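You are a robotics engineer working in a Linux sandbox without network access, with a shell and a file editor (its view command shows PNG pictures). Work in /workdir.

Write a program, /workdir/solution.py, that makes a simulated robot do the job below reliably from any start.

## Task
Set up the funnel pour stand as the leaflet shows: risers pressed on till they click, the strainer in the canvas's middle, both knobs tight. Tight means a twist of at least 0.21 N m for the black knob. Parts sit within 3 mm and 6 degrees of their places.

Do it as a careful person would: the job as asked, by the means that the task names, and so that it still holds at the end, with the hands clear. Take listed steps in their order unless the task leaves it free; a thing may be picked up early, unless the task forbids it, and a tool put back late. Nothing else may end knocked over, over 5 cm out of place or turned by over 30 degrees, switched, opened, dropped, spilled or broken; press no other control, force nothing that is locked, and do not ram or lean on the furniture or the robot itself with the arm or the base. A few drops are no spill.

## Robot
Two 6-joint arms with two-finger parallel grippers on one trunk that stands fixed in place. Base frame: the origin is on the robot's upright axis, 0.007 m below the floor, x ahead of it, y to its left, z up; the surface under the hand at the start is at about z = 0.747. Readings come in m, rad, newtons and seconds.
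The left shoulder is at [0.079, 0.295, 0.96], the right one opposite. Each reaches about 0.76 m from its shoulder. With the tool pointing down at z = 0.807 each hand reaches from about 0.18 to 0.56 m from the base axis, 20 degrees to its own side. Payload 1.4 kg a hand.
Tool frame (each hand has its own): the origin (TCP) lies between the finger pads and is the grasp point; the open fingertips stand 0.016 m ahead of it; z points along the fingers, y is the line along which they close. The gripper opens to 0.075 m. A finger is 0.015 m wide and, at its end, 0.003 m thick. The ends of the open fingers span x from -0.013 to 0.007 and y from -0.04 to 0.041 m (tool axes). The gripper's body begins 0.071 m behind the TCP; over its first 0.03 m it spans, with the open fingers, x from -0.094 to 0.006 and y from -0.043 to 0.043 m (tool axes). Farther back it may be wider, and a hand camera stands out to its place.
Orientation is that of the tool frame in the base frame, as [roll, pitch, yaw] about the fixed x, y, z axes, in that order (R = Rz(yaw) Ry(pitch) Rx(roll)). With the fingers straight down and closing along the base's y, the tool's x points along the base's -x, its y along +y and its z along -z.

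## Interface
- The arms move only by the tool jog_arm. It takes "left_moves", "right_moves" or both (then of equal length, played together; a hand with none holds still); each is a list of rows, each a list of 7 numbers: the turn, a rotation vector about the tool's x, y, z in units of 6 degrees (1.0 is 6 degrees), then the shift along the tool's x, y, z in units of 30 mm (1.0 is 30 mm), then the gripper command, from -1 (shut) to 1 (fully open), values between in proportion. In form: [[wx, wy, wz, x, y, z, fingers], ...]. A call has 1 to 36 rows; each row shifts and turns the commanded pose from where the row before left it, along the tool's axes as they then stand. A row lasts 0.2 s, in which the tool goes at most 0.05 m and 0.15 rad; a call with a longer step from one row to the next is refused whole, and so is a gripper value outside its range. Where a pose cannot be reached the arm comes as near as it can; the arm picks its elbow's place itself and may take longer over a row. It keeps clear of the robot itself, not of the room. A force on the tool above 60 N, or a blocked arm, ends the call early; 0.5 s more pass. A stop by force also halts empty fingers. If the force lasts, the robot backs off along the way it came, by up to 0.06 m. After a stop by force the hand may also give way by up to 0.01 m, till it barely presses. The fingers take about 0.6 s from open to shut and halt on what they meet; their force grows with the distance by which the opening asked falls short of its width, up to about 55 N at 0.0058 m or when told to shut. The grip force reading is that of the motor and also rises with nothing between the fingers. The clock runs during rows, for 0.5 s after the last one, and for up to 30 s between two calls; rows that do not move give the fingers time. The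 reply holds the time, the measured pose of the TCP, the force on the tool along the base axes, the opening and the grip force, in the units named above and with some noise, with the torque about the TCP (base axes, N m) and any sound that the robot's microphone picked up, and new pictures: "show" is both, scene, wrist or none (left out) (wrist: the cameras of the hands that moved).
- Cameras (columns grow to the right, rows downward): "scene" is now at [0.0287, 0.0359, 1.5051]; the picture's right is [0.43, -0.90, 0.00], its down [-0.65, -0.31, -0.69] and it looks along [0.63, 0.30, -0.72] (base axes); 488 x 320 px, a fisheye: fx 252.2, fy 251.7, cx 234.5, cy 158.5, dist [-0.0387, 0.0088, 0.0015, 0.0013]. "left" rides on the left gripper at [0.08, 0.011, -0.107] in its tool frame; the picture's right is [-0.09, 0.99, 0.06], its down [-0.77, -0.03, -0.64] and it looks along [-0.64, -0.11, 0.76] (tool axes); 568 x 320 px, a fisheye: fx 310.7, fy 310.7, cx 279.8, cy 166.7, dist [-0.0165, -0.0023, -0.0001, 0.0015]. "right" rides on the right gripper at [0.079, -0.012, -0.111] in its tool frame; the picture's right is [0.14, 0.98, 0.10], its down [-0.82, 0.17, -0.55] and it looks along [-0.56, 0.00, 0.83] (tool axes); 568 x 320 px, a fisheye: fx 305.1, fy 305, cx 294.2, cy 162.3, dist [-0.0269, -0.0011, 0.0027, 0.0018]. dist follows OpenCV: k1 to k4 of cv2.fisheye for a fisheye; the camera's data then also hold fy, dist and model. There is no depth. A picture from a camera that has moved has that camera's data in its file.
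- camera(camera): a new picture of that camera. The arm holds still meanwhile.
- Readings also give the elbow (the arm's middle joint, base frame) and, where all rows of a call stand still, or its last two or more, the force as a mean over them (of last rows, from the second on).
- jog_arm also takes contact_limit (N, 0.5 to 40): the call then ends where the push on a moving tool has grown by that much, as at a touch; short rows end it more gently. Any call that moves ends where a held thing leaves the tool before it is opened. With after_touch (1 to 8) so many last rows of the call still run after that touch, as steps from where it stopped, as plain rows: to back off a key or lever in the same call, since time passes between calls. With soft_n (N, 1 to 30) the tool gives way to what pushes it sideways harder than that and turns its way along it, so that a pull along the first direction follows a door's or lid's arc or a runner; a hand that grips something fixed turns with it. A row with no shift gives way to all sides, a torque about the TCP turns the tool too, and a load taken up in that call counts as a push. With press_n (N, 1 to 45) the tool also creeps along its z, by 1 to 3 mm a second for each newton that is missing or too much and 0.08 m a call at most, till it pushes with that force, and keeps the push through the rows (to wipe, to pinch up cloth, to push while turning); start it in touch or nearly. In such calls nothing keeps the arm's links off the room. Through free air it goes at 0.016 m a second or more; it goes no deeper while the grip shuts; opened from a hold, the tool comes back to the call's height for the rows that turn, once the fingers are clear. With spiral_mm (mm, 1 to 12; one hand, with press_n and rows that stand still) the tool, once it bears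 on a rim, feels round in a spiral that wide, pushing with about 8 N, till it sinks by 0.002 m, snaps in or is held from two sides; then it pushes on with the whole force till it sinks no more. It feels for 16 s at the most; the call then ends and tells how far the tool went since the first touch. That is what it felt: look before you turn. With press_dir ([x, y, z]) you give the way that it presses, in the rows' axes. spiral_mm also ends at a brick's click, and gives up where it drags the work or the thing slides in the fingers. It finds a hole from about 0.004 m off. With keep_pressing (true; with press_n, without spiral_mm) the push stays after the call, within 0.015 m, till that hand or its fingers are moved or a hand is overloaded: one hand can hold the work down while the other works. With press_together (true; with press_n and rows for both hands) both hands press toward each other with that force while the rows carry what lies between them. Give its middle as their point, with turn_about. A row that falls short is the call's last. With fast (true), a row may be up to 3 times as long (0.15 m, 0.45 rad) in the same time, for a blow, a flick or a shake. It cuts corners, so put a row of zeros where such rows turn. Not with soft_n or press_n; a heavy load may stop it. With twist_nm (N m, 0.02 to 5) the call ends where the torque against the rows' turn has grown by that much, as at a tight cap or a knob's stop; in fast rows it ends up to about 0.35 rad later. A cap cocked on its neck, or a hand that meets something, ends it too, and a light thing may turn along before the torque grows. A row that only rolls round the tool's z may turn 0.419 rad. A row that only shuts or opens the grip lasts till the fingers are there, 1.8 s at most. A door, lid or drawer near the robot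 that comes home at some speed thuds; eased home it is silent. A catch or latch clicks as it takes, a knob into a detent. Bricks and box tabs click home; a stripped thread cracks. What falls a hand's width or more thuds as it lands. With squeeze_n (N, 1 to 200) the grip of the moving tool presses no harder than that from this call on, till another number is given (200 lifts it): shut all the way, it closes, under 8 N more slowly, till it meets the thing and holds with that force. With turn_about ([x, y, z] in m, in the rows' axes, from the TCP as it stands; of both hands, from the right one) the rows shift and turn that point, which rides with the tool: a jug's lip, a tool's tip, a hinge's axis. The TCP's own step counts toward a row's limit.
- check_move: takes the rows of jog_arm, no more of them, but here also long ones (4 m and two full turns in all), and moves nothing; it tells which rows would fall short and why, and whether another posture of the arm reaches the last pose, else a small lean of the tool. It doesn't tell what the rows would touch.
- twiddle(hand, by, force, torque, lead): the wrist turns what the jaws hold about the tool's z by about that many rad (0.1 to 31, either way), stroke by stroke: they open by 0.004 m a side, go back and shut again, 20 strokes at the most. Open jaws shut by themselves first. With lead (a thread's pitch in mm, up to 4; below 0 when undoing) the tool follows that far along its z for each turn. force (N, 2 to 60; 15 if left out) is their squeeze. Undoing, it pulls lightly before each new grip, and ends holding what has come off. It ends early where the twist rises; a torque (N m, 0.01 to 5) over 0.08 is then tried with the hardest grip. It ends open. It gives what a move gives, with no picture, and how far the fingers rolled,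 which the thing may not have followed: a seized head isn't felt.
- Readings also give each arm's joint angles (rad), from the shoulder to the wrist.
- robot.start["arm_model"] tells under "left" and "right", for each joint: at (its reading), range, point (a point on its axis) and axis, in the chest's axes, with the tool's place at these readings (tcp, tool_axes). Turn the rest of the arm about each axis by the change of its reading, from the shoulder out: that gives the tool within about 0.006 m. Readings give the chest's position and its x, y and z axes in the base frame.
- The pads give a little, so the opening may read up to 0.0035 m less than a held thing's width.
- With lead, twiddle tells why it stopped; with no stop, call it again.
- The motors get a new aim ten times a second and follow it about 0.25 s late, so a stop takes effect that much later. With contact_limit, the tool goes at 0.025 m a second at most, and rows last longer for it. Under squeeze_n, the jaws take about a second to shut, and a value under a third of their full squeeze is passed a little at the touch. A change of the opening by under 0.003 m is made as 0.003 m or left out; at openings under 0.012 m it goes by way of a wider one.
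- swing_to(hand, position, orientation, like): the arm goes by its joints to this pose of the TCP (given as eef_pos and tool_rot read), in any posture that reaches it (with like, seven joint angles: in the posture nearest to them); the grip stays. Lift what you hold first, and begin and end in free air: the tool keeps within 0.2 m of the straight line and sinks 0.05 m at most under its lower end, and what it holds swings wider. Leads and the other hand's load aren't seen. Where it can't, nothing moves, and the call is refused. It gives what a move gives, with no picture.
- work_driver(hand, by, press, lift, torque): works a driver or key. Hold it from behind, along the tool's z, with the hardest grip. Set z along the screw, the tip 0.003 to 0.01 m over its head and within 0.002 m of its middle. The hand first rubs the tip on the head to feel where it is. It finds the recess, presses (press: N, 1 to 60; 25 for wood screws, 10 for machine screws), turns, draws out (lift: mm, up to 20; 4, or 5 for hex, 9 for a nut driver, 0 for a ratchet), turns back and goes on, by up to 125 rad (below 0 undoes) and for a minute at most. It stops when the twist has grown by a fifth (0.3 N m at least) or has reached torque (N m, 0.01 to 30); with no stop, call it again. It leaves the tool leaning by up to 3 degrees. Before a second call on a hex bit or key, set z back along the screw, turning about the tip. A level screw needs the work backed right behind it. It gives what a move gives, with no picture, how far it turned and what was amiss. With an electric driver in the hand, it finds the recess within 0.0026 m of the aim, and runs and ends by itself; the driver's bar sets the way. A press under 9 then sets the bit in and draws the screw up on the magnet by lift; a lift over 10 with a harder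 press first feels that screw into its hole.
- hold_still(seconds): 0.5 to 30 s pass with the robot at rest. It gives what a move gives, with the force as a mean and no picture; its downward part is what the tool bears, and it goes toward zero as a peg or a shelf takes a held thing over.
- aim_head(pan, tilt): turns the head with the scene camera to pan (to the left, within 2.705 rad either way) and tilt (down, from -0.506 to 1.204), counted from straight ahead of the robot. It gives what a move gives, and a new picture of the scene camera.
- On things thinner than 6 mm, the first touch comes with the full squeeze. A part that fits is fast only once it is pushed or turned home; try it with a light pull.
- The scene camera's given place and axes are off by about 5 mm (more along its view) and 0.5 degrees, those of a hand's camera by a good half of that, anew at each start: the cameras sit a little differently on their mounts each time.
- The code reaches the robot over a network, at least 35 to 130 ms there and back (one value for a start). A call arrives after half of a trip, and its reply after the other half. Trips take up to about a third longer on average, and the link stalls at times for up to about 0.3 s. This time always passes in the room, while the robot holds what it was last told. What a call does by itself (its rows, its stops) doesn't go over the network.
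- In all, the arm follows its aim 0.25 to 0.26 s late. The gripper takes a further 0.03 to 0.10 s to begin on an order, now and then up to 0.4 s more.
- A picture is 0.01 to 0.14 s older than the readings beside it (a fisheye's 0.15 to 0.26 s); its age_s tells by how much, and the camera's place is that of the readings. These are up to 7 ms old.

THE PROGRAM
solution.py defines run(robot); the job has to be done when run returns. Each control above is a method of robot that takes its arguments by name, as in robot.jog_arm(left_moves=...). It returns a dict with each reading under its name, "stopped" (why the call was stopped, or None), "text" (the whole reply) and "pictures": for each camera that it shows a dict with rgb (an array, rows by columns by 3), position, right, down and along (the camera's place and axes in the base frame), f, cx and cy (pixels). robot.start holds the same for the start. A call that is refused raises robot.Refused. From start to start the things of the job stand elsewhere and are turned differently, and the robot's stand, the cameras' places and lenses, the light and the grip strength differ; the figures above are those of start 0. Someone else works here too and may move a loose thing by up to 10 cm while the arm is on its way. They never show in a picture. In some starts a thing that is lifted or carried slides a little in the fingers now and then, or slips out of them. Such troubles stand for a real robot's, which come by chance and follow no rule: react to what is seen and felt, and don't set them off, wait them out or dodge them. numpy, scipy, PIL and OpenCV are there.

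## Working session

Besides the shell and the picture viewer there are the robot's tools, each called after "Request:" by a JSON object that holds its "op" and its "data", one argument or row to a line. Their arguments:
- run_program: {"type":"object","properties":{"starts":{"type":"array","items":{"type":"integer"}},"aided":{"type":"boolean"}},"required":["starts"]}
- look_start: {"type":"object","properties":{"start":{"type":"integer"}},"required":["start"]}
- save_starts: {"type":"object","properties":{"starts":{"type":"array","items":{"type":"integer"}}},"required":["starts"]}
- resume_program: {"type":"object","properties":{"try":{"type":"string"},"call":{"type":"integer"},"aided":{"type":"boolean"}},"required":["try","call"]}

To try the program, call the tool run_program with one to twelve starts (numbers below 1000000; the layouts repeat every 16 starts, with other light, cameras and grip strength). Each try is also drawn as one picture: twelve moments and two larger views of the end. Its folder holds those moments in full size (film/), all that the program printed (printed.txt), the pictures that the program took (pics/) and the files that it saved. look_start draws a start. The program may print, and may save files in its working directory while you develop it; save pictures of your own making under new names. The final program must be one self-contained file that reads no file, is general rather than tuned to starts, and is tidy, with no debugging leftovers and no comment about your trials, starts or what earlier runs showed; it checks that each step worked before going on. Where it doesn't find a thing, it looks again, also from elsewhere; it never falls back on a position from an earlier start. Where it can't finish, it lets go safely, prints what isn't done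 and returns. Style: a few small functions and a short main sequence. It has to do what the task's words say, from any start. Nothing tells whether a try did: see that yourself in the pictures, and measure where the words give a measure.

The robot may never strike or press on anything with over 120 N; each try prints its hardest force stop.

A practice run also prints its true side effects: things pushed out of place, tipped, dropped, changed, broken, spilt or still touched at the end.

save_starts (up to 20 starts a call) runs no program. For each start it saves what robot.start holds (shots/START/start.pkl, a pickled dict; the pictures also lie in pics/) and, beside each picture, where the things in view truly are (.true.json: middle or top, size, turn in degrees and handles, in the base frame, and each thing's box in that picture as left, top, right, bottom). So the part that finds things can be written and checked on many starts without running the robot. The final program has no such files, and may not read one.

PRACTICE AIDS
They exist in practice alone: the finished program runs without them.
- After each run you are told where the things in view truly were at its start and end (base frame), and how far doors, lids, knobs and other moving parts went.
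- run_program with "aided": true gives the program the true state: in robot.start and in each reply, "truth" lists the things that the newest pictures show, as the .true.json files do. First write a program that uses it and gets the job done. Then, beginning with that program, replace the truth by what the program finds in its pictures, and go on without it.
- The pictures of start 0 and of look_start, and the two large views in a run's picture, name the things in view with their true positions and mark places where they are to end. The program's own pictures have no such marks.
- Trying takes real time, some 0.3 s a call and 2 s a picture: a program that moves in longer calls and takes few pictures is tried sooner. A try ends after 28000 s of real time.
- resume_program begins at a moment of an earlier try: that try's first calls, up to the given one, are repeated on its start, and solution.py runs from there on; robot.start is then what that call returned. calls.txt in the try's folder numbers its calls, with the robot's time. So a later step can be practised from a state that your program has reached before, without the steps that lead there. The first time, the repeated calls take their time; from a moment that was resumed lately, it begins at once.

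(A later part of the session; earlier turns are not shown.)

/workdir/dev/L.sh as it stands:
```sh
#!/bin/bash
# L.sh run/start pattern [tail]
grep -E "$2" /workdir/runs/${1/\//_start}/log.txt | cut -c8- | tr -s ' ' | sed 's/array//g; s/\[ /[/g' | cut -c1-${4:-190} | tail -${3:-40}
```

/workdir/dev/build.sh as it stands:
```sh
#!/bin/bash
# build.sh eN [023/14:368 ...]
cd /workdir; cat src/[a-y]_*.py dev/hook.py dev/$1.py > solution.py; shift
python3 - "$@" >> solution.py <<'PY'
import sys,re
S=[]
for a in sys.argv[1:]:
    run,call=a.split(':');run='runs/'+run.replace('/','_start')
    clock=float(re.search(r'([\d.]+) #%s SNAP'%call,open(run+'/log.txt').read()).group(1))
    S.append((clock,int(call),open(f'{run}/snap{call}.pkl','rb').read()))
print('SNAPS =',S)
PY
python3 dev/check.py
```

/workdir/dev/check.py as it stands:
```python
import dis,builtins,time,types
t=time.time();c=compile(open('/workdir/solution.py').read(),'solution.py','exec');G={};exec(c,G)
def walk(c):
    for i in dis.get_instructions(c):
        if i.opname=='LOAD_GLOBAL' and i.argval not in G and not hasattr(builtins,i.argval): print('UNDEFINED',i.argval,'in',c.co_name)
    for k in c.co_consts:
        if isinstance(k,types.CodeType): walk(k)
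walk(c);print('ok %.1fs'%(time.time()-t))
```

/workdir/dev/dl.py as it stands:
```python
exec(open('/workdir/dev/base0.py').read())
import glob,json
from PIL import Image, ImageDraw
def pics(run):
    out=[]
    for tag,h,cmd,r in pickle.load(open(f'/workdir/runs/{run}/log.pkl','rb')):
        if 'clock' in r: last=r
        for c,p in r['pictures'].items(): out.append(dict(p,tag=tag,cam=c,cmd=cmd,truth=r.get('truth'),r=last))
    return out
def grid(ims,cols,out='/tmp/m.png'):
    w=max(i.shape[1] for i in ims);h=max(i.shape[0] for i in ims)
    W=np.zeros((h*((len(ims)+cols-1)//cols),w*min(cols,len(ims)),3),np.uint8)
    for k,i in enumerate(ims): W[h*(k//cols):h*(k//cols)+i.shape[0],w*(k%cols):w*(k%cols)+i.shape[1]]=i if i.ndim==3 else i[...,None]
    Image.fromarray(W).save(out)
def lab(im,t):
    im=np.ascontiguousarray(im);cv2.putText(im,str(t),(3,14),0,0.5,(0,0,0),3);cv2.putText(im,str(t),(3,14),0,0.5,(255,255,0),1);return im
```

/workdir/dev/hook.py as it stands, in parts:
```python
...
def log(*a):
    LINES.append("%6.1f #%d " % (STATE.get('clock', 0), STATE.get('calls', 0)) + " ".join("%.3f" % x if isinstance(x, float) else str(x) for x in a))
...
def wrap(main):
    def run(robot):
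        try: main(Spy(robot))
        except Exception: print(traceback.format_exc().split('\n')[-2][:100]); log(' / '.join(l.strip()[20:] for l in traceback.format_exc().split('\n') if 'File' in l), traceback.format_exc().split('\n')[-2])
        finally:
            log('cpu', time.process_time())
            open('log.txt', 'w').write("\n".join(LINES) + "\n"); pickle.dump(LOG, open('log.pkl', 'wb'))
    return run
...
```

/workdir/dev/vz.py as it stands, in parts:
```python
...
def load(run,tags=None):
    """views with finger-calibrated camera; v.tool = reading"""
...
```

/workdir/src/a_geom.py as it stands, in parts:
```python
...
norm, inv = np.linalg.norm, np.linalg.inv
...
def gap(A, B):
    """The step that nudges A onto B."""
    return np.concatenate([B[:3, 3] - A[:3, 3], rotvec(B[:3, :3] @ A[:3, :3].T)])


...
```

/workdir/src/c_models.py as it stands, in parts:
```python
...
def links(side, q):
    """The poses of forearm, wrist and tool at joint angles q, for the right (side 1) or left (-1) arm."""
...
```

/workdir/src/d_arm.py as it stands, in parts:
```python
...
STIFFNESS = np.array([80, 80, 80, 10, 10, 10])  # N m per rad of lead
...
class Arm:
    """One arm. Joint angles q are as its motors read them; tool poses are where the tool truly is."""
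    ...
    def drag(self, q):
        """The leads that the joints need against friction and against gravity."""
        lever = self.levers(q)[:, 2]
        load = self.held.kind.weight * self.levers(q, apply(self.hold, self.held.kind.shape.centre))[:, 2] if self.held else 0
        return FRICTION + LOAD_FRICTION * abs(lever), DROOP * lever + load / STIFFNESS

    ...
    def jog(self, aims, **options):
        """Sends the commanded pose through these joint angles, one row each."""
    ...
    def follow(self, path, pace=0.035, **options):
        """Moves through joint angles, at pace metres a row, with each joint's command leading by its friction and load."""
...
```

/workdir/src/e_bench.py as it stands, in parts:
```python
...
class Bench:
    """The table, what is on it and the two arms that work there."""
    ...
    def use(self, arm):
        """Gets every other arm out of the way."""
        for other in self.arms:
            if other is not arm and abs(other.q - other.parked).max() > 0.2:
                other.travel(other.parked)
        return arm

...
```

```bash
cd /workdir && dev/L.sh 031/0 "#(12[4-9]|1[34].|15[01]) " 60 150; echo;  dev/L.sh 031/8 "#(21.|22.) " 60 150
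```

```text
#124 trim (0, 1, 0) [-2. 0.5 -3.9 -7.9 9.5 -0.8] [-1.8 1. -3.6] [1.2 2.1 0.1 2.8 3.3 0.2]
#124 felt [0. 1.7 0. ] [-0.1 0.5 27.3 2.1 -21.2 -7.1] TRUE [127.1 1.8 33. ] tilt 1 yaw 179 ERR [-2.6 -1.5 2.8]
#125 trim (0, 1, 0) [-3.3 0.1 6. -2.1 21.2 7.1] [-0.5 -0. -2.2] [1.2 -0.8 0.1 2.6 -1.1 0.9]
#126 trim (0, 1, 0) [-0.5 -0. -4. -2.3 -6.7 1.1] [-6. 0.7 -5.9] [1.2 1.4 -0. 1.5 -1.1 -1.7]
#127 trim (0, 1, 0) [-6. 0.7 -4. 2.3 23. 0.3] [-2.7 0.4 -1.9] [1.1 1.5 -0. 2.6 -1.1 -1. ]
#128 trim (0, 1, 0) [-2.7 0.4 -4. 0.5 15.4 6. ] [-0.5 0.4 -1.5] [1.1 1.6 -0. 2.8 -1. 1. ]
#129 trim (0, 1, 0) [-0.5 0.4 -4. -0.2 -1.8 3.8] [-2.8 0.5 -1.8] [1.1 1.6 -0. 0.6 1.2 0.6]
#130 trim (0, 1, 0) [-2.8 0.5 -4. 1.2 7.5 1.9] [-2.3 0.3 -0.7] [1.2 1.6 0.1 2. 1.3 -1.7]
#131 trim (0, 1, 0) [-2.3 0.3 -4. 0.9 0.8 0.5] [-1.1 0.5 -2.6] [1.1 1.8 -0.1 2.6 1.4 -2.2]
#132 trim (0, 1, 0) [-1.1 0.5 -4. 1.2 -2.3 1.9] [-1.2 0.5 -3.9] [1.2 2. 0. 2.5 1.8 -1.1]
#133 trim (0, 1, 0) [-1.2 0.5 -4. 3.3 10.8 8.4] [-0.9 0.5 -3.8] [1.6 2.1 0. -0.7 2.9 1.5]
#133 felt [-1.5 0.8 0. ] [-0.8 1.6 25.4 -13.2 -3.3 -7. ] TRUE [126. 0.8 32. ] tilt 0 yaw 179 ERR [-2.4 -1.6 2. ]
#134 trim (0, 1, 0) [-0.9 -1.2 5.9 13.2 3.3 7. ] [2.1 -0.8 2.6] [1.5 -1.1 -0.1 -0.3 -1.4 2.9]
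#135 trim (0, 0, 0) [2.1 -0.8 2.6 17.1 -16.2 6.3] [-0.7 -0. -1.1] [1.6 -0.9 -0. -0.7 -1.4 1.4]
#136 trim (0, 1, 0) [-0.7 -0. -4.3 25.3 -22.1 -2.5] [-2.2 0.9 -5.7] [1.6 1.4 -0.1 -0.2 -1.1 -1.1]
#137 trim (0, 1, 0) [-2.2 0.9 -4.3 31.9 4.8 7.2] [-1.5 0.9 -2. ] [1.6 1.4 0. 1.8 1.4 -0.9]
#138 trim (0, 1, 0) [-1.5 0.9 -4.3 31.5 1.7 7.9] [2.4 0.3 -1.2] [1.6 1.5 0.1 0.4 2. -0.1]
#139 trim (0, 1, 0) [2.4 0.3 -4.3 29.4 -16.4 9.9] [2.2 0.7 -3.3] [1.5 1.7 0. -2.7 2.5 1.8]
#140 trim (0, 1, 0) [2.2 0.7 -4.3 30.4 -14.9 10.6] [-2.2 0.8 -4.2] [1.6 1.9 -0. -1.6 3.1 1.7]
#141 trim (0, 1, 0) [-2.2 0.8 -4.4 33.1 4.6 7.4] [-2.6 1.3 -4.3] [1.5 2.1 0. 2.3 3.5 0.6]
#141 felt [-1.5 -0.8 0. ] [1.3 1. 26.8 -34.4 1.5 -4.4] TRUE [127.1 2.8 33. ] tilt 2 yaw 180 ERR [-2.3 -1.6 2.6]
#142 trim (0, 1, 0) [-1.1 0.5 5.6 34.4 -1.5 4.4] [-0.4 -1.2 1.2] [1.5 -0.9 -0. 2. 2.7 0.5]
#143 trim (0, 0, 0) [-0.4 -1.2 1.2 19.4 -14.5 -3.2] [-3.4 0.4 -3.6] [1.5 -0.7 -0. 0.6 -1.1 -1.4]
#144 trim (0, 0, 0) [-3.4 0.4 -3.6 32.4 6.8 1.3] [-1.1 -0.1 -2.3] [1.5 -0.8 0. 0.8 -1.1 0.4]
#145 trim (0, 0, 0) [-1.1 -0.1 -2.3 29.7 9.8 8.7] [0. -0.1 -2.2] [1.5 -0.8 -0. 0.7 -1.1 1.5]
#146 trim (0, 1, 0) [0. -0.1 -4.3 29.6 -7.5 3.6] [0.3 0.1 -4.8] [1.4 1.5 -0.1 -2.1 -1.2 1.4]
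#147 trim (0, 1, 0) [0.3 0.1 -4.3 29.3 -8. 3.7] [0.3 0.2 -1.5] [1.4 1.6 -0. -2.5 -1.1 1.4]
#148 trim (0, 1, 0) [0.3 0.2 -4.3 29.2 -7.9 3.9] [-4.1 0.7 -0.3] [1.5 1.4 0. 0.5 1.3 0. ]
#149 trim (0, 1, 0) [-4.1 0.7 -4.4 34.9 6.8 -0.1] [-3. 0.7 -3.5] [1.5 1.6 0. 2.3 1.6 -0.8]
#150 trim (0, 1, 0) [-3. 0.7 -4.4 35.9 13.4 6. ] [-2.9 0.8 -4.4] [1.5 1.8 0. 3.4 1.9 1.4]
#151 trim (0, 1, 0) [-2.9 0.8 -4.4 36.6 14. 6.9] [-2.6 1. -4.4] [1.5 2.1 0. 4.3 2.3 1.7]
#151 felt [-0. -1.7 0. ] [1.5 0.8 27.4 -37.2 -12.9 -7.3] TRUE [128.1 2.8 34. ] tilt 1 yaw 179 ERR [-3. -1.1 2.2]

#211 hold 0.650 [-0.3 0.1 0.4 1. 0.3 -0.6]
#211 anchor 0.637 [1.9 -1.6 -1.1 6.5 -3.7 7.2]
#211 line [-4.6 1.7 14.2 -18.4 5.6 -10.6] TRUE [-1.1 -2. 180. ] tilt 4 yaw 179 ERR [-0.3 -1.1 0.4]
#212 trim (1, 1, 0) [4.6 -1.7 -14.2 18.4 -5.6 10.6] [1.9 -1.2 0.8] [-1.6 1. -0.3 -1.9 -1.8 -0.9]
#213 trim (0, 0, 0) [1.9 -1.2 0.8 1.8 -22.9 -5.8] [-2.1 -0.3 -0.1] [-1.7 1. -0.1 -1.3 1. 0.9]
#214 trim (0, 1, 0) [-2.1 -0.3 -0.1 7.9 -7.7 -0.9] [-2.9 -0. -0.4] [-1.6 -1.2 0.2 1.8 0.8 1. ]
#215 trim (0, 1, 0) [-2.9 -0. -0.4 9. -5.6 -0.5] [-0.4 0.8 -1.5] [-1.6 -1.2 0.1 1.9 -1.3 1. ]
#216 hold 0.654 [-0. -0.1 0.1 2.2 0.3 -0.5]
#216 anchor 0.627 [0.2 0. -0.2 6.9 -4.5 1.6]
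#216 line [0.2 -0.7 0.6 -12.3 12. -2.6] TRUE [2. 0.9 168. ] tilt 4 yaw 179 ERR [-0.7 -0.3 -0.4]
#217 trim (0, 0, 0) [-0.1 0.9 -0.6 12.3 -12. 2.6] [2.3 1.1 -1.1] [-1.6 -1.2 0.1 1.1 -1.7 -1.3]
#218 trim (0, 0, 0) [2.3 1.1 -1.1 12.7 -20.2 4. ] [2.2 1. -1. ] [-1.6 -1.1 -0.1 -1.9 -2.1 -0.9]
#219 trim (0, 0, 0) [2.2 1. -1. 13.5 -17.2 -3.3] [-2.6 -0.3 -2.1] [-1.5 -1.1 0.1 -1.3 -1.9 1.5]
#220 trim (0, 0, 0) [-2.6 -0.3 -2.1 6.3 1.3 -4.4] [-0.1 -0.4 -1.3] [-1.6 -1.1 -0.1 1.1 -1.8 1.8]
#221 trim (0, 1, 0) [-0.1 -0.4 -4.3 5.8 -8.9 -3.5] [1.5 -0.4 -0.8] [-1.6 1.2 -0.3 -1.1 1.3 1.6]
#222 trim (0, 1, 0) [1.5 -0.4 -4.2 5.5 -19.8 0.1] [-0.1 -0.7 -1.8] [-1.6 1.3 -0.1 -1.1 1.5 -1.3]
#223 trim (0, 1, 0) [-0.1 -0.7 -4.2 5.4 -18.4 0.5] [-0.3 -0. 0.1] [-1.6 1.3 -0.1 -0.9 1.5 -1.3]
#224 trim (0, 1, 0) [-0.3 -0. -4.4 9.9 -23.8 -0.8] [0.2 0.3 1.5] [-1.6 1.2 -0. -1. 1.4 -1. ]
#225 trim (0, 1, 0) [0.2 0.3 -4.6 13.6 -34.2 -3.9] [0.8 0.9 0.7] [-1.7 1.1 -0.1 -1.3 -1.4 1.4]
#226 trim (1, 1, 1) [0.8 0.9 -4.8 18.1 -43.7 -4.8] [-0.9 -0.2 -0.6] [-2. -1.2 1.7 -2. -1.8 1.2]
#227 trim (0, 1, 0) [-0.9 -0.2 -4.3 5.1 -1.6 1.1] [-1. -0.4 -3.7] [-2. 1.4 0.6 1.7 -1.8 -1.4]
#228 trim (0, 1, 0) [-1. -0.4 -4.2 4.1 -0.1 2.9] [-0.2 0.5 -3.6] [-1.7 1.7 0.2 1.8 -1.6 -1.5]
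#229 trim (0, 1, 0) [-0.2 0.5 -4.2 4. -2.7 1.5] [-0.1 0.6 -3.7] [-1.7 2. 0.3 -1.4 -1.8 -1.6]
#229 felt [0. 0. 0.] [0.3 -0.5 -2. -4.3 5.2 -2. ] TRUE [2.1 1.9 143. ] tilt 4 yaw 179 ERR [-0.7 -1.5 -0.9]
```

```bash
cd /workdir && cat > dev/e17.py <<'E'
def main(robot):
    bench = Bench(robot); bench.use(None); arm = bench.arms[0]; D = []
    q = np.array([-.3, .45, 1.4, 1.1, 1.0, .3]); arm.follow([q]); f, g = arm.drag(q); q = q + g
    def go(tag, rows): arm.jog([q + r for r in rows]); D.append((tag, arm.aim - q, arm.motors - q + g))
    for rep in range(2):
        for x in np.arange(-.05, .08, .003): go('up%d' % rep, [x])
        for x in np.arange(.05, -.08, -.003): go('down%d' % rep, [x])
    for x in np.arange(0, .06, .002): go('run', [x - .12, x - .12, x - .12, x - .09, x - .06, x - .03, x, x, x])
    for x in np.arange(0, .06, .002): go('jump', [x - .12, x - .12, x - .12, x - .12, x, x, x])
    for x in np.arange(0, .06, .002): go('dither', [x + f * a * (-1) ** k for k, a in enumerate(np.linspace(3.2, .5, 14))] + [x])
    pickle.dump((D, f), open('steps.pkl', 'wb'))
_jog = Arm.jog
Arm.jog = lambda s, aims, **o: _jog(s, aims, fast=True, **o)
run = wrap(main)
E
dev/build.sh e17
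```

```text
ok 0.6s
```

Request:
{"op": "run_program", "data": {
  "starts": [0],
  "aided": true
}}

```text
start 0: the program ran to its end; ended at 218 s after 210 calls; force stops 0; side effects: none; picture: runs/032_start0/film.png
truly, at the start (base frame, m): drip pan middle [0.502, 0.194, 0.764], turned -89.0 degrees; primed canvas middle [0.49, 0.463, 0.792], turned 92.0 degrees; pink strainer middle [0.385, -0.297, 0.759], turned 6.0 degrees; square post middle [0.297, 0.467, 0.757], turned 98.0 degrees; square post middle [0.368, 0.439, 0.757], turned 109.0 degrees; oak bridge middle [0.304, 0.207, 0.766], turned 100.0 degrees; purple funnel middle [0.641, -0.045, 0.78], turned 94.0 degrees; white funnel middle [0.32, -0.197, 0.78], turned -167.0 degrees; teal funnel middle [0.494, -0.073, 0.761], turned 157.0 degrees; yellow riser middle [0.426, -0.023, 0.762], turned 141.0 degrees; yellow riser middle [0.395, -0.203, 0.762], turned 76.0 degrees; yellow riser middle [0.287, -0.062, 0.762], turned -94.0 degrees; yellow riser middle [0.487, -0.209, 0.762], turned -49.0 degrees; black knob middle [0.3, 0.02, 0.755], turned -145.0 degrees; black knob middle [0.346, -0.016, 0.755], turned 168.0 degrees; wooden trestle middle [0.304, 0.207, 0.754], turned -90.0 degrees
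truly, at the end (base frame, m): drip pan middle [0.502, 0.194, 0.764], turned -89.0 degrees; primed canvas middle [0.49, 0.463, 0.792], turned 92.0 degrees; pink strainer middle [0.385, -0.297, 0.759], turned 6.0 degrees; square post middle [0.297, 0.467, 0.757], turned 98.0 degrees; square post middle [0.368, 0.439, 0.757], turned 109.0 degrees; oak bridge middle [0.304, 0.207, 0.766], turned 100.0 degrees; purple funnel middle [0.641, -0.045, 0.78], turned 94.0 degrees; white funnel middle [0.32, -0.197, 0.78], turned -167.0 degrees; teal funnel middle [0.494, -0.073, 0.761], turned 157.0 degrees; yellow riser middle [0.426, -0.023, 0.762], turned 141.0 degrees; yellow riser middle [0.395, -0.203, 0.762], turned 76.0 degrees; yellow riser middle [0.287, -0.062, 0.762], turned -94.0 degrees; yellow riser middle [0.487, -0.209, 0.762], turned -49.0 degrees; black knob middle [0.3, 0.02, 0.755], turned -145.0 degrees; black knob middle [0.346, -0.016, 0.755], turned 168.0 degrees; funnel stand middle [0.577, -0.124, 0.765], turned -70.0 degrees
Refused: row 1 steps farther than a row can; nothing moved
```

```bash
cd /workdir && cat > dev/plotsteps.py <<'E'
import pickle,numpy as np,cv2,sys
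D,f=pickle.load(open(f'/workdir/runs/{sys.argv[1]}/steps.pkl','rb'));print(f)
im=np.full((1000,1500,3),255,np.uint8);tags=list(dict.fromkeys(d[0] for d in D));cols=[(0,0,255),(255,0,0),(0,140,255),(255,160,0),(0,160,0),(200,0,200),(0,0,0),(120,120,120)];print(tags)
for j in range(6):
    ox,oy=250+500*(j%3),250+500*(j//3);cv2.line(im,(ox-240,oy+240),(ox+240,oy-240),(200,200,200))
    for t,c in zip(tags,cols):
        p=np.array([(ox+d[1][j]*3000,oy-d[2][j]*3000) for d in D if d[0]==t]).round().astype(np.int32);cv2.polylines(im,[p],False,c,1,cv2.LINE_AA);[cv2.circle(im,tuple(map(int,a)),2,c,-1) for a in p]
    print(j,[(t,'%.1f~%.1f'%((x:=np.array([d[1][j]-d[2][j] for d in D if d[0]==t])*1e3).mean(),x.std())) for t in tags[int(sys.argv[2]):]])
cv2.imwrite('/tmp/m.png',im)
E
python3 dev/plotsteps.py 032_start0 4
```

```text
Traceback (most recent call last):
  File "/workdir/dev/plotsteps.py", line 2, in <module>
    D,f=pickle.load(open(f'/workdir/runs/{sys.argv[1]}/steps.pkl','rb'));print(f)
                    ~~~~^^^^^^^^^^^^^^^^^^^^^^^^^^^^^^^^^^^^^^^^^^^^^^^
FileNotFoundError: [Errno 2] No such file or directory: '/workdir/runs/032_start0/steps.pkl'
```

View /tmp/m.png

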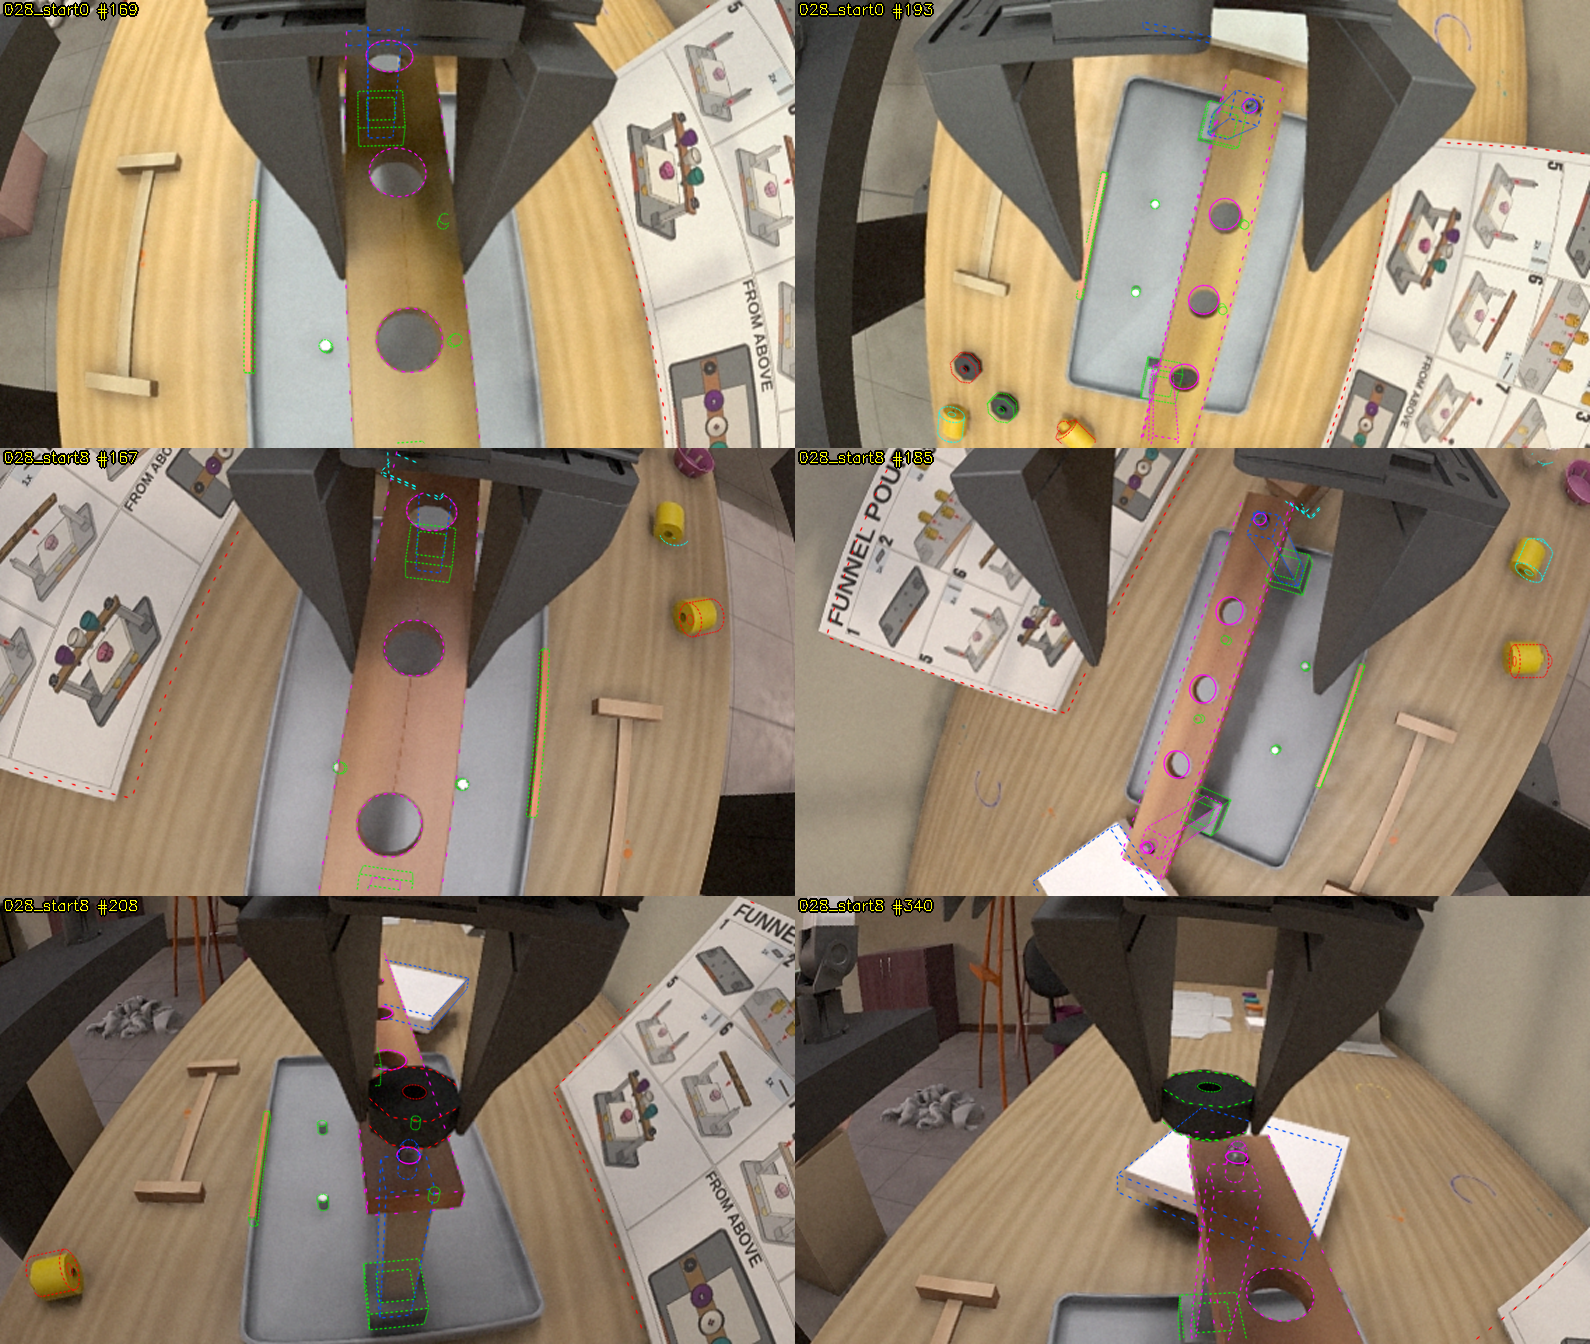

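```bash
cd /workdir && rm /tmp/m.png; python3 - <<'E'
s=open('dev/e17.py').read()
s=s.replace("[x - .12, x - .12, x - .12, x - .09, x - .06, x - .03, x, x, x]","[x - .04, x - .08, x - .1, x - .1, x - .06, x - .04, x - .02, x, x, x]").replace("[x - .12, x - .12, x - .12, x - .12, x, x, x]","[x - .04, x - .08, x - .1, x - .1, x - .06, x - .06, x, x, x]").replace("np.linspace(3.2, .5, 14)","np.r_[1.5, np.linspace(2.7, .5, 14)]").replace("x + f * a *","x + np.minimum(f * a, .04) *")
s=s.replace("arm.motors - q + g))","arm.motors - q + g)); pickle.dump((D, f), open('steps.pkl', 'wb'))")
open('dev/e17.py','w').write(s)
E
dev/build.sh e17
```

```text
ok 0.5s
```

Request:
{"op": "run_program", "data": {
  "starts": [0],
  "aided": true
}}

```text
start 0: the program ran to its end; ended at 409 s after 269 calls; force stops 0; side effects: none; picture: runs/033_start0/film.png
truly, at the start (base frame, m): drip pan middle [0.502, 0.194, 0.764], turned -89.0 degrees; primed canvas middle [0.49, 0.463, 0.792], turned 92.0 degrees; pink strainer middle [0.385, -0.297, 0.759], turned 6.0 degrees; square post middle [0.297, 0.467, 0.757], turned 98.0 degrees; square post middle [0.368, 0.439, 0.757], turned 109.0 degrees; oak bridge middle [0.304, 0.207, 0.766], turned 100.0 degrees; purple funnel middle [0.641, -0.045, 0.78], turned 94.0 degrees; white funnel middle [0.32, -0.197, 0.78], turned -167.0 degrees; teal funnel middle [0.494, -0.073, 0.761], turned 157.0 degrees; yellow riser middle [0.426, -0.023, 0.762], turned 141.0 degrees; yellow riser middle [0.395, -0.203, 0.762], turned 76.0 degrees; yellow riser middle [0.287, -0.062, 0.762], turned -94.0 degrees; yellow riser middle [0.487, -0.209, 0.762], turned -49.0 degrees; black knob middle [0.3, 0.02, 0.755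], turned -145.0 degrees; black knob middle [0.346, -0.016, 0.755], turned 168.0 degrees; wooden trestle middle [0.304, 0.207, 0.754], turned -90.0 degrees
truly, at the end (base frame, m): drip pan middle [0.502, 0.194, 0.764], turned -89.0 degrees; primed canvas middle [0.49, 0.463, 0.792], turned 92.0 degrees; pink strainer middle [0.385, -0.297, 0.759], turned 6.0 degrees; square post middle [0.297, 0.467, 0.757], turned 98.0 degrees; square post middle [0.368, 0.439, 0.757], turned 109.0 degrees; oak bridge middle [0.304, 0.207, 0.766], turned 100.0 degrees; purple funnel middle [0.641, -0.045, 0.78], turned 94.0 degrees; white funnel middle [0.32, -0.197, 0.78], turned -167.0 degrees; teal funnel middle [0.494, -0.073, 0.761], turned 157.0 degrees; yellow riser middle [0.426, -0.023, 0.762], turned 141.0 degrees; yellow riser middle [0.395, -0.203, 0.762], turned 76.0 degrees; yellow riser middle [0.287, -0.062, 0.762], turned -94.0 degrees; yellow riser middle [0.487, -0.209, 0.762], turned -49.0 degrees; black knob middle [0.3, 0.02, 0.755], turned -145.0 degrees; black knob middle [0.346, -0.016, 0.755], turned 168.0 degrees; funnel stand middle [0.577, -0.124, 0.765], turned -70.0 degrees
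```

```bash
cd /workdir && python3 dev/plotsteps.py 033_start0 4
```

```text
[0.0065     0.02386592 0.01575384 0.01029058 0.01247348 0.011     ]
['up0', 'down0', 'up1', 'down1', 'run', 'jump', 'dither']
0 [('run', '11.5~1.8'), ('jump', '10.6~3.0'), ('dither', '11.1~1.2')]
1 [('run', '26.9~3.7'), ('jump', '21.9~5.0'), ('dither', '8.2~4.7')]
2 [('run', '18.8~6.0'), ('jump', '8.8~9.1'), ('dither', '0.6~5.1')]
3 [('run', '4.0~4.4'), ('jump', '7.5~4.8'), ('dither', '-5.5~3.6')]
4 [('run', '15.7~1.5'), ('jump', '16.0~2.4'), ('dither', '2.1~2.3')]
5 [('run', '19.8~3.0'), ('jump', '21.4~3.4'), ('dither', '12.9~2.0')]
```

View /tmp/m.png

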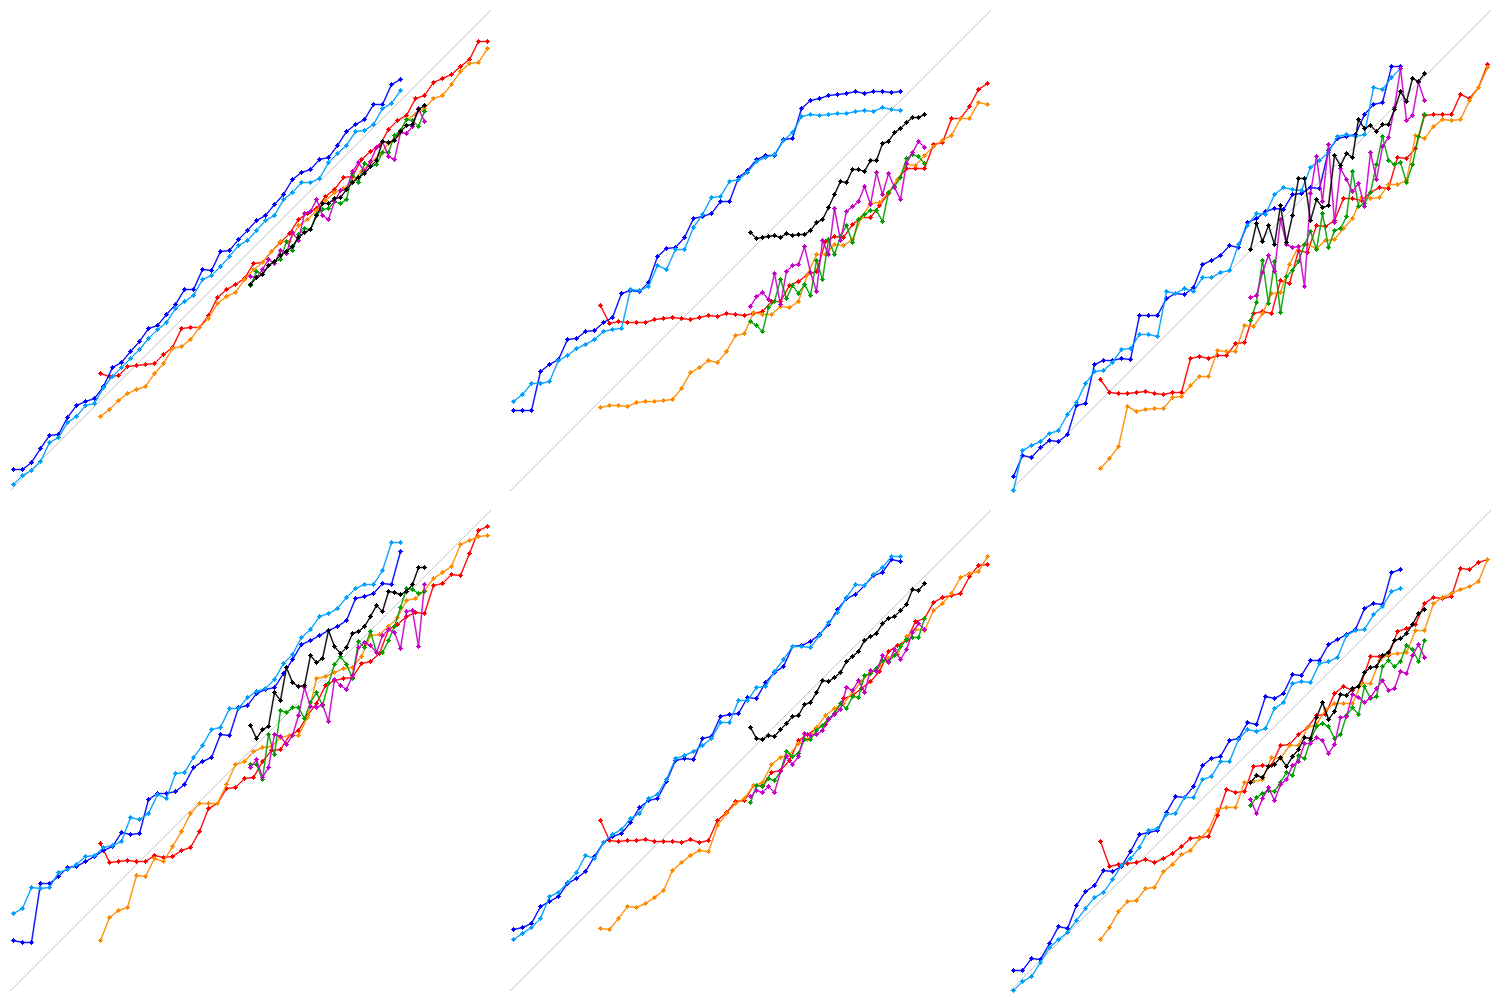

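```bash
cd /workdir && cat > /tmp/p.py <<'E'
exec(open('/workdir/dev/vz.py').read())
np.set_printoptions(precision=1,suppress=True,linewidth=200)
D,f=pickle.load(open('/workdir/runs/033_start0/steps.pkl','rb'))
q=np.array([-.3, .45, 1.4, 1.1, 1.0, .3])
T=links(1,q+1e-5*np.eye(7,6))[2];J=np.array([gap(T[6],t) for t in T[:6]])/1e-5;print(J*100)
M=np.array([d[2] for d in D if d[0]=='up1']);print(np.diff(M,axis=0)[14:].T.round(3)*1000)
for t in 'up1','run','jump','dither':
    R=np.array([d[2]-d[1] for d in D if d[0]==t])[12:];R-=R.mean(0);print(t,R.std(0)*1e3,(R@J).std(0)*1e3,np.corrcoef(R.T)[2],np.corrcoef(R.T)[0])
E
python3 /tmp/p.py | sed 's/\. / /g'
```

```text
[[  1.7  39.8   0   -0   -0  100 ]
 [  1.6  -0.5 -36.5  29.6  95.5  -0 ]
 [-21.1   6.5 -25   29.6  95.5  -0 ]
 [-20.2   6.2   0.2  29.6  95.5  -0 ]
 [ -2.1 -13.3  -9.9 -93.8  29  -19 ]
 [  1.9   3.1   2.5  31.3  46.9 -82.6]]
[[ 1  4  3  2  4  3 -0  6  2  3  3  3  1  2  3  3  3  4  3  5  2  2  3  1  4  4  3  0  5.]
 [ 5  1  7 -0 -0  3 -0  2  9  7  0  3 -0  2  7  5  0  3  4  5 -1  4  3  2  2  6 -0  5 -1.]
 [-0  9 -0  4  7  0  9  6  1 -1  3  0  4  3  7 -1  0  4  0  1 15 -1  4  2 -0  0  6  4  7.]
 [ 7  1  4  1  0  3  1  0  6 13  1  1  1  0  4  7  1  3  3  6  1  3  4  2  2  7  1  1  0.]
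 [ 3  2  4  1  6  3  1  4  1  4  4  2  2  3  4  3  2  2  1  6  2 -0  7  2  4  5  1  1  5.]
 [ 0  8  0  1  7 -0  4  0  6  1  5  2 -0  0  7 -0  8  2  0  0  7  0  9  2  1  1  1  2  7.]]
up1 [1.7 2.5 3.5 2.6 1.6 2.9] [0.6 0.7 0.8 1.8 4  1.9] [-0.1 -0.6  1  -0.6  0   0.1] [ 1   0.2 -0.1  0.1  0.4  0.6]
run [2.1 3.6 6  4.2 1.4 3.3] [0.8 0.8 0.7 1.5 1.7 2.4] [ 0  -0.9  1  -0.9  0.1  0.2] [ 1  -0.2  0  -0.1  0.5  0.5]
jump [3  4.6 8.6 5.1 2.3 3.3] [1.4 1.1 1.2 2  2.3 1.8] [-0.3 -0.8  1  -0.7 -0.1 -0.3] [ 1   0.3 -0.3 -0   0.3  0.8]
dither [1.3 1.8 4.4 2.9 1  1.8] [0.8 0.5 1.4 1.5 3.3 1.7] [-0.4  0.3  1  -0.6 -0.1 -0.2] [ 1  -0.3 -0.4  0.2  0.2  0.4]
```

```bash
cd /workdir && cat >> /tmp/p.py <<'E'
print('--')
for t in 'run','jump':
    R=np.array([d[2]-d[1] for d in D if d[0]==t]);R-=R.mean(0);print(((R@J)[:,:3].T*1e4).round().astype(int))
L=pickle.load(open('/workdir/runs/033_start0/log.pkl','rb'));print(L[200]['r']['text']);print(L[200]['r'].keys())
E
python3 /tmp/p.py | sed -n '/^--/,$p' | grep -v "^left\|chest\|head"
```

```text
--
[[ 13   7  -5   4  -3  11  -6  -5  -2   0 -12   5  -5  13  -5  -4   3 -11  -4   8  -4  -2 -12   5   7   1  12   8  -3 -12]
 [ -1   5   0   1   3  -8   7  -9   7   1  -1   6   8  -6  -1 -13 -12  17  -4   5  -3 -10   4  -7   6   5  10   1 -10   1]
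 [  2   1 -13   5 -22   5   6   0  17   0  18   3   9  -1  14   2  -6 -11   3   4   2  -9  -6  -7   1  -1   7  -1  -9 -10]]
[[ 12  12  17   7   5 -24   7  14   6  26 -21 -38   1 -24  15 -12   7  16   0  20 -10  25  -3  -6 -19 -26  -5  -1  10 -13]
 [  5  -7  -1   8  -2  12 -15  11  -7   9  21  36  -5 -16 -11   8 -13   7  12  -6  -1   4   9 -15 -27  12  -7 -10   2 -14]
 [  6   3  -6   1  -2   1 -10   3  13  33   1   6  -5 -27  -4   4 -17   4   3  21   3   2  10  -7  -5  -6   6  -2 -33   5]]
clock: 204.8
right_eef_pos: [0.4449, -0.3056, 0.9631]
right_tool_rot: [2.588, -0.049, 2.599]
right_wrist_force: [-0.1, -0.7, 2.1]
right_mean force: [-0.01, -0.9, 2.14]
right_moment: [0.06, -0.08, 0.03]
right_gripper_width: 0.075
right_gripper_force: 0.0
right_joint angles: [-0.271, 0.464, 0.0, 1.429, 1.133, 1.028, 0.318]
right_elbow: [0.193, -0.337, 1.196]
right joints allow a turn about the tool's z of: [1.745, -2.443]
```

```bash
cd /workdir && cat > dev/e17.py <<'E'
def main(robot):
    bench = Bench(robot); bench.use(None); arm = bench.arms[0]; D = []
    q = np.array([-.3, .45, 1.4, 1.1, 1.0, .3]); arm.follow([q]); f, g = arm.drag(q); q = arm.motors + g
    def go(tag, rows): arm.jog([q + r for r in rows]); D.append((tag, arm.aim - q, arm.motors - q + g, arm.reply.get('right_mean force'))); pickle.dump((D, f), open('steps.pkl', 'wb'))
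    go('x', [0, 0, 0])
    for s in (0, 1e-5, 2e-4, 2e-3):
        for k in range(10): go('s%g' % s, [s] + [0] * 8)
    for x in np.arange(0, .04, .002): go('taper', [x - .04, x - .08, x - .1, x - .1, x - .06, x - .04, x - .02, x - .005, x - .001, x - .0001, x, x, x, x, x])
    for x in np.arange(0, .04, .002): go('tiny', [x - .04, x - .08, x - .1, x - .1, x - .06, x - .04, x - .02, x - .0002, x - .0001, x, x, x, x, x])
    for x in np.arange(0, .04, .002): go('run', [x - .04, x - .08, x - .1, x - .1, x - .06, x - .04, x - .02, x, x, x, x, x])
    for x in np.arange(0, .04, .002): go('same', [- .04, - .08, - .1, - .1, - .06, - .04, - .02, 0, 0, 0, 0, 0])
run = wrap(main)
E
dev/build.sh e17
```

```text
ok 0.7s
```

Request:
{"op": "run_program", "data": {
  "starts": [0],
  "aided": true
}}

```text
start 0: the program ran to its end; ended at 178 s after 65 calls; force stops 0; side effects: none; picture: runs/034_start0/film.png
truly, at the start (base frame, m): drip pan middle [0.502, 0.194, 0.764], turned -89.0 degrees; primed canvas middle [0.49, 0.463, 0.792], turned 92.0 degrees; pink strainer middle [0.385, -0.297, 0.759], turned 6.0 degrees; square post middle [0.297, 0.467, 0.757], turned 98.0 degrees; square post middle [0.368, 0.439, 0.757], turned 109.0 degrees; oak bridge middle [0.304, 0.207, 0.766], turned 100.0 degrees; purple funnel middle [0.641, -0.045, 0.78], turned 94.0 degrees; white funnel middle [0.32, -0.197, 0.78], turned -167.0 degrees; teal funnel middle [0.494, -0.073, 0.761], turned 157.0 degrees; yellow riser middle [0.426, -0.023, 0.762], turned 141.0 degrees; yellow riser middle [0.395, -0.203, 0.762], turned 76.0 degrees; yellow riser middle [0.287, -0.062, 0.762], turned -94.0 degrees; yellow riser middle [0.487, -0.209, 0.762],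 turned -49.0 degrees; black knob middle [0.3, 0.02, 0.755], turned -145.0 degrees; black knob middle [0.346, -0.016, 0.755], turned 168.0 degrees; wooden trestle middle [0.304, 0.207, 0.754], turned -90.0 degrees
truly, at the end (base frame, m): drip pan middle [0.502, 0.194, 0.764], turned -89.0 degrees; primed canvas middle [0.49, 0.463, 0.792], turned 92.0 degrees; pink strainer middle [0.385, -0.297, 0.759], turned 6.0 degrees; square post middle [0.297, 0.467, 0.757], turned 98.0 degrees; square post middle [0.368, 0.439, 0.757], turned 109.0 degrees; oak bridge middle [0.304, 0.207, 0.766], turned 100.0 degrees; purple funnel middle [0.641, -0.045, 0.78], turned 94.0 degrees; white funnel middle [0.32, -0.197, 0.78], turned -167.0 degrees; teal funnel middle [0.494, -0.073, 0.761], turned 157.0 degrees; yellow riser middle [0.426, -0.023, 0.762], turned 141.0 degrees; yellow riser middle [0.395, -0.203, 0.762], turned 76.0 degrees; yellow riser middle [0.287, -0.062, 0.762], turned -94.0 degrees; yellow riser middle [0.487, -0.209, 0.762], turned -49.0 degrees; black knob middle [0.3, 0.02, 0.755], turned -145.0 degrees; black knob middle [0.346, -0.016, 0.755], turned 168.0 degrees; funnel stand middle [0.577, -0.124, 0.765], turned -70.0 degrees
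Refused: row 1 steps farther than a row can; nothing moved
```

```bash
cd /workdir && cat > /tmp/p.py <<'E'
exec(open('/workdir/dev/vz.py').read())
np.set_printoptions(precision=2,suppress=True,linewidth=200)
D,f=pickle.load(open('/workdir/runs/034_start0/steps.pkl','rb'))
q=np.array([-.3, .45, 1.4, 1.1, 1.0, .3])
T=links(1,q+1e-5*np.eye(7,6))[2];J=np.array([gap(T[6],t) for t in T[:6]])/1e-5
for t in dict.fromkeys(d[0] for d in D):
    R=np.array([d[2]-d[1] for d in D if d[0]==t]);F=np.array([d[3] for d in D if d[0]==t]);P=(R*STIFFNESS@inv(J).T)[:,:3]
    print(t,R.mean(0)*1e3,R.std(0)*1e3,(R@J).std(0)*1e3,'F',F.std(0),(F-P).std(0),(F-P).mean(0))
print(np.c_[R*1e3,F,P][:10])
E
python3 /tmp/p.py
```

```text
x [-0.01 -2.51  1.6  -2.01  1.34 -0.05] [0. 0. 0. 0. 0. 0.] [0. 0. 0. 0. 0. 0.] F [0. 0. 0.] [0. 0. 0.] [ 0.2  -1.11 -0.4 ]
s0 [-0.01 -2.51  1.6  -2.01  1.34 -0.05] [0. 0. 0. 0. 0. 0.] [0. 0. 0. 0. 0. 0.] F [0.09 0.08 0.1 ] [0.09 0.08 0.1 ] [ 1.3  -1.21 -0.06]
s1e-05 [-0.01 -2.51  1.6  -2.01  1.34 -0.05] [0. 0. 0. 0. 0. 0.] [0. 0. 0. 0. 0. 0.] F [0.12 0.07 0.1 ] [0.12 0.07 0.1 ] [ 1.23 -1.14 -0.11]
s0.0002 [-0.51 -2.48  1.3  -1.7   1.4  -0.31] [0.46 0.26 0.34 0.27 0.06 0.19] [0.04 0.19 0.04 0.11 0.26 0.32] F [0.7  0.37 0.38] [0.91 0.5  0.48] [ 0.56 -0.55 -0.57]
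s0.002 [-0.03 -2.57  1.55 -1.63  1.38 -0.16] [0.18 0.25 0.37 0.29 0.07 0.13] [0.02 0.09 0.04 0.07 0.13 0.1 ] F [0.69 0.4  0.4 ] [0.9  0.53 0.51] [ 0.92 -0.91 -0.33]
taper [ -3.08 -22.2  -18.21 -14.69 -13.71  -8.68] [1.36 2.13 4.5  3.05 1.71 2.24] [0.65 0.6  1.04 2.04 3.02 1.76] F [0.77 0.33 0.49] [2.28 1.28 1.33] [-1.33  0.55 -2.99]
[[ -4.1  -23.74 -21.2  -11.62 -12.31  -7.98  -1.3   -0.44   1.72   1.65  -1.88   6.19]
 [ -4.19 -25.75 -20.92 -14.33 -14.33  -4.99   0.1   -1.25   2.59   0.9   -1.43   6.02]
 [ -2.95 -21.68 -23.93 -14.95 -13.02 -10.3   -0.03  -0.69   2.34   3.49  -2.47   6.84]
 [ -6.31 -21.19 -15.22 -14.38 -13.79 -12.11  -2.29   0.02   0.8   -0.41  -1.5    4.26]
 [ -2.67 -24.03 -21.74 -14.21 -10.5   -7.48   0.03  -1.03   2.62   1.86  -1.59   6.25]
 [ -2.73 -24.62 -16.43 -18.35 -10.64  -5.64   0.59  -1.22   2.86  -0.7   -0.31   4.51]
 [ -3.66 -20.01 -16.95 -18.81 -13.83 -11.46   0.43  -0.75   2.28   0.82  -1.37   4.59]
 [ -3.51 -20.11 -23.33  -6.91 -15.34 -11.64  -0.05  -0.56   2.64   3.75  -2.9    6.96]
 [ -2.82 -23.24 -18.4  -14.37 -12.78  -9.63  -0.54  -0.73   1.9    0.6   -1.12   5.24]
 [ -4.92 -21.87 -21.14 -13.55 -16.27 -10.89  -1.16  -0.53   2.18   2.09  -2.33   6.07]]
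```

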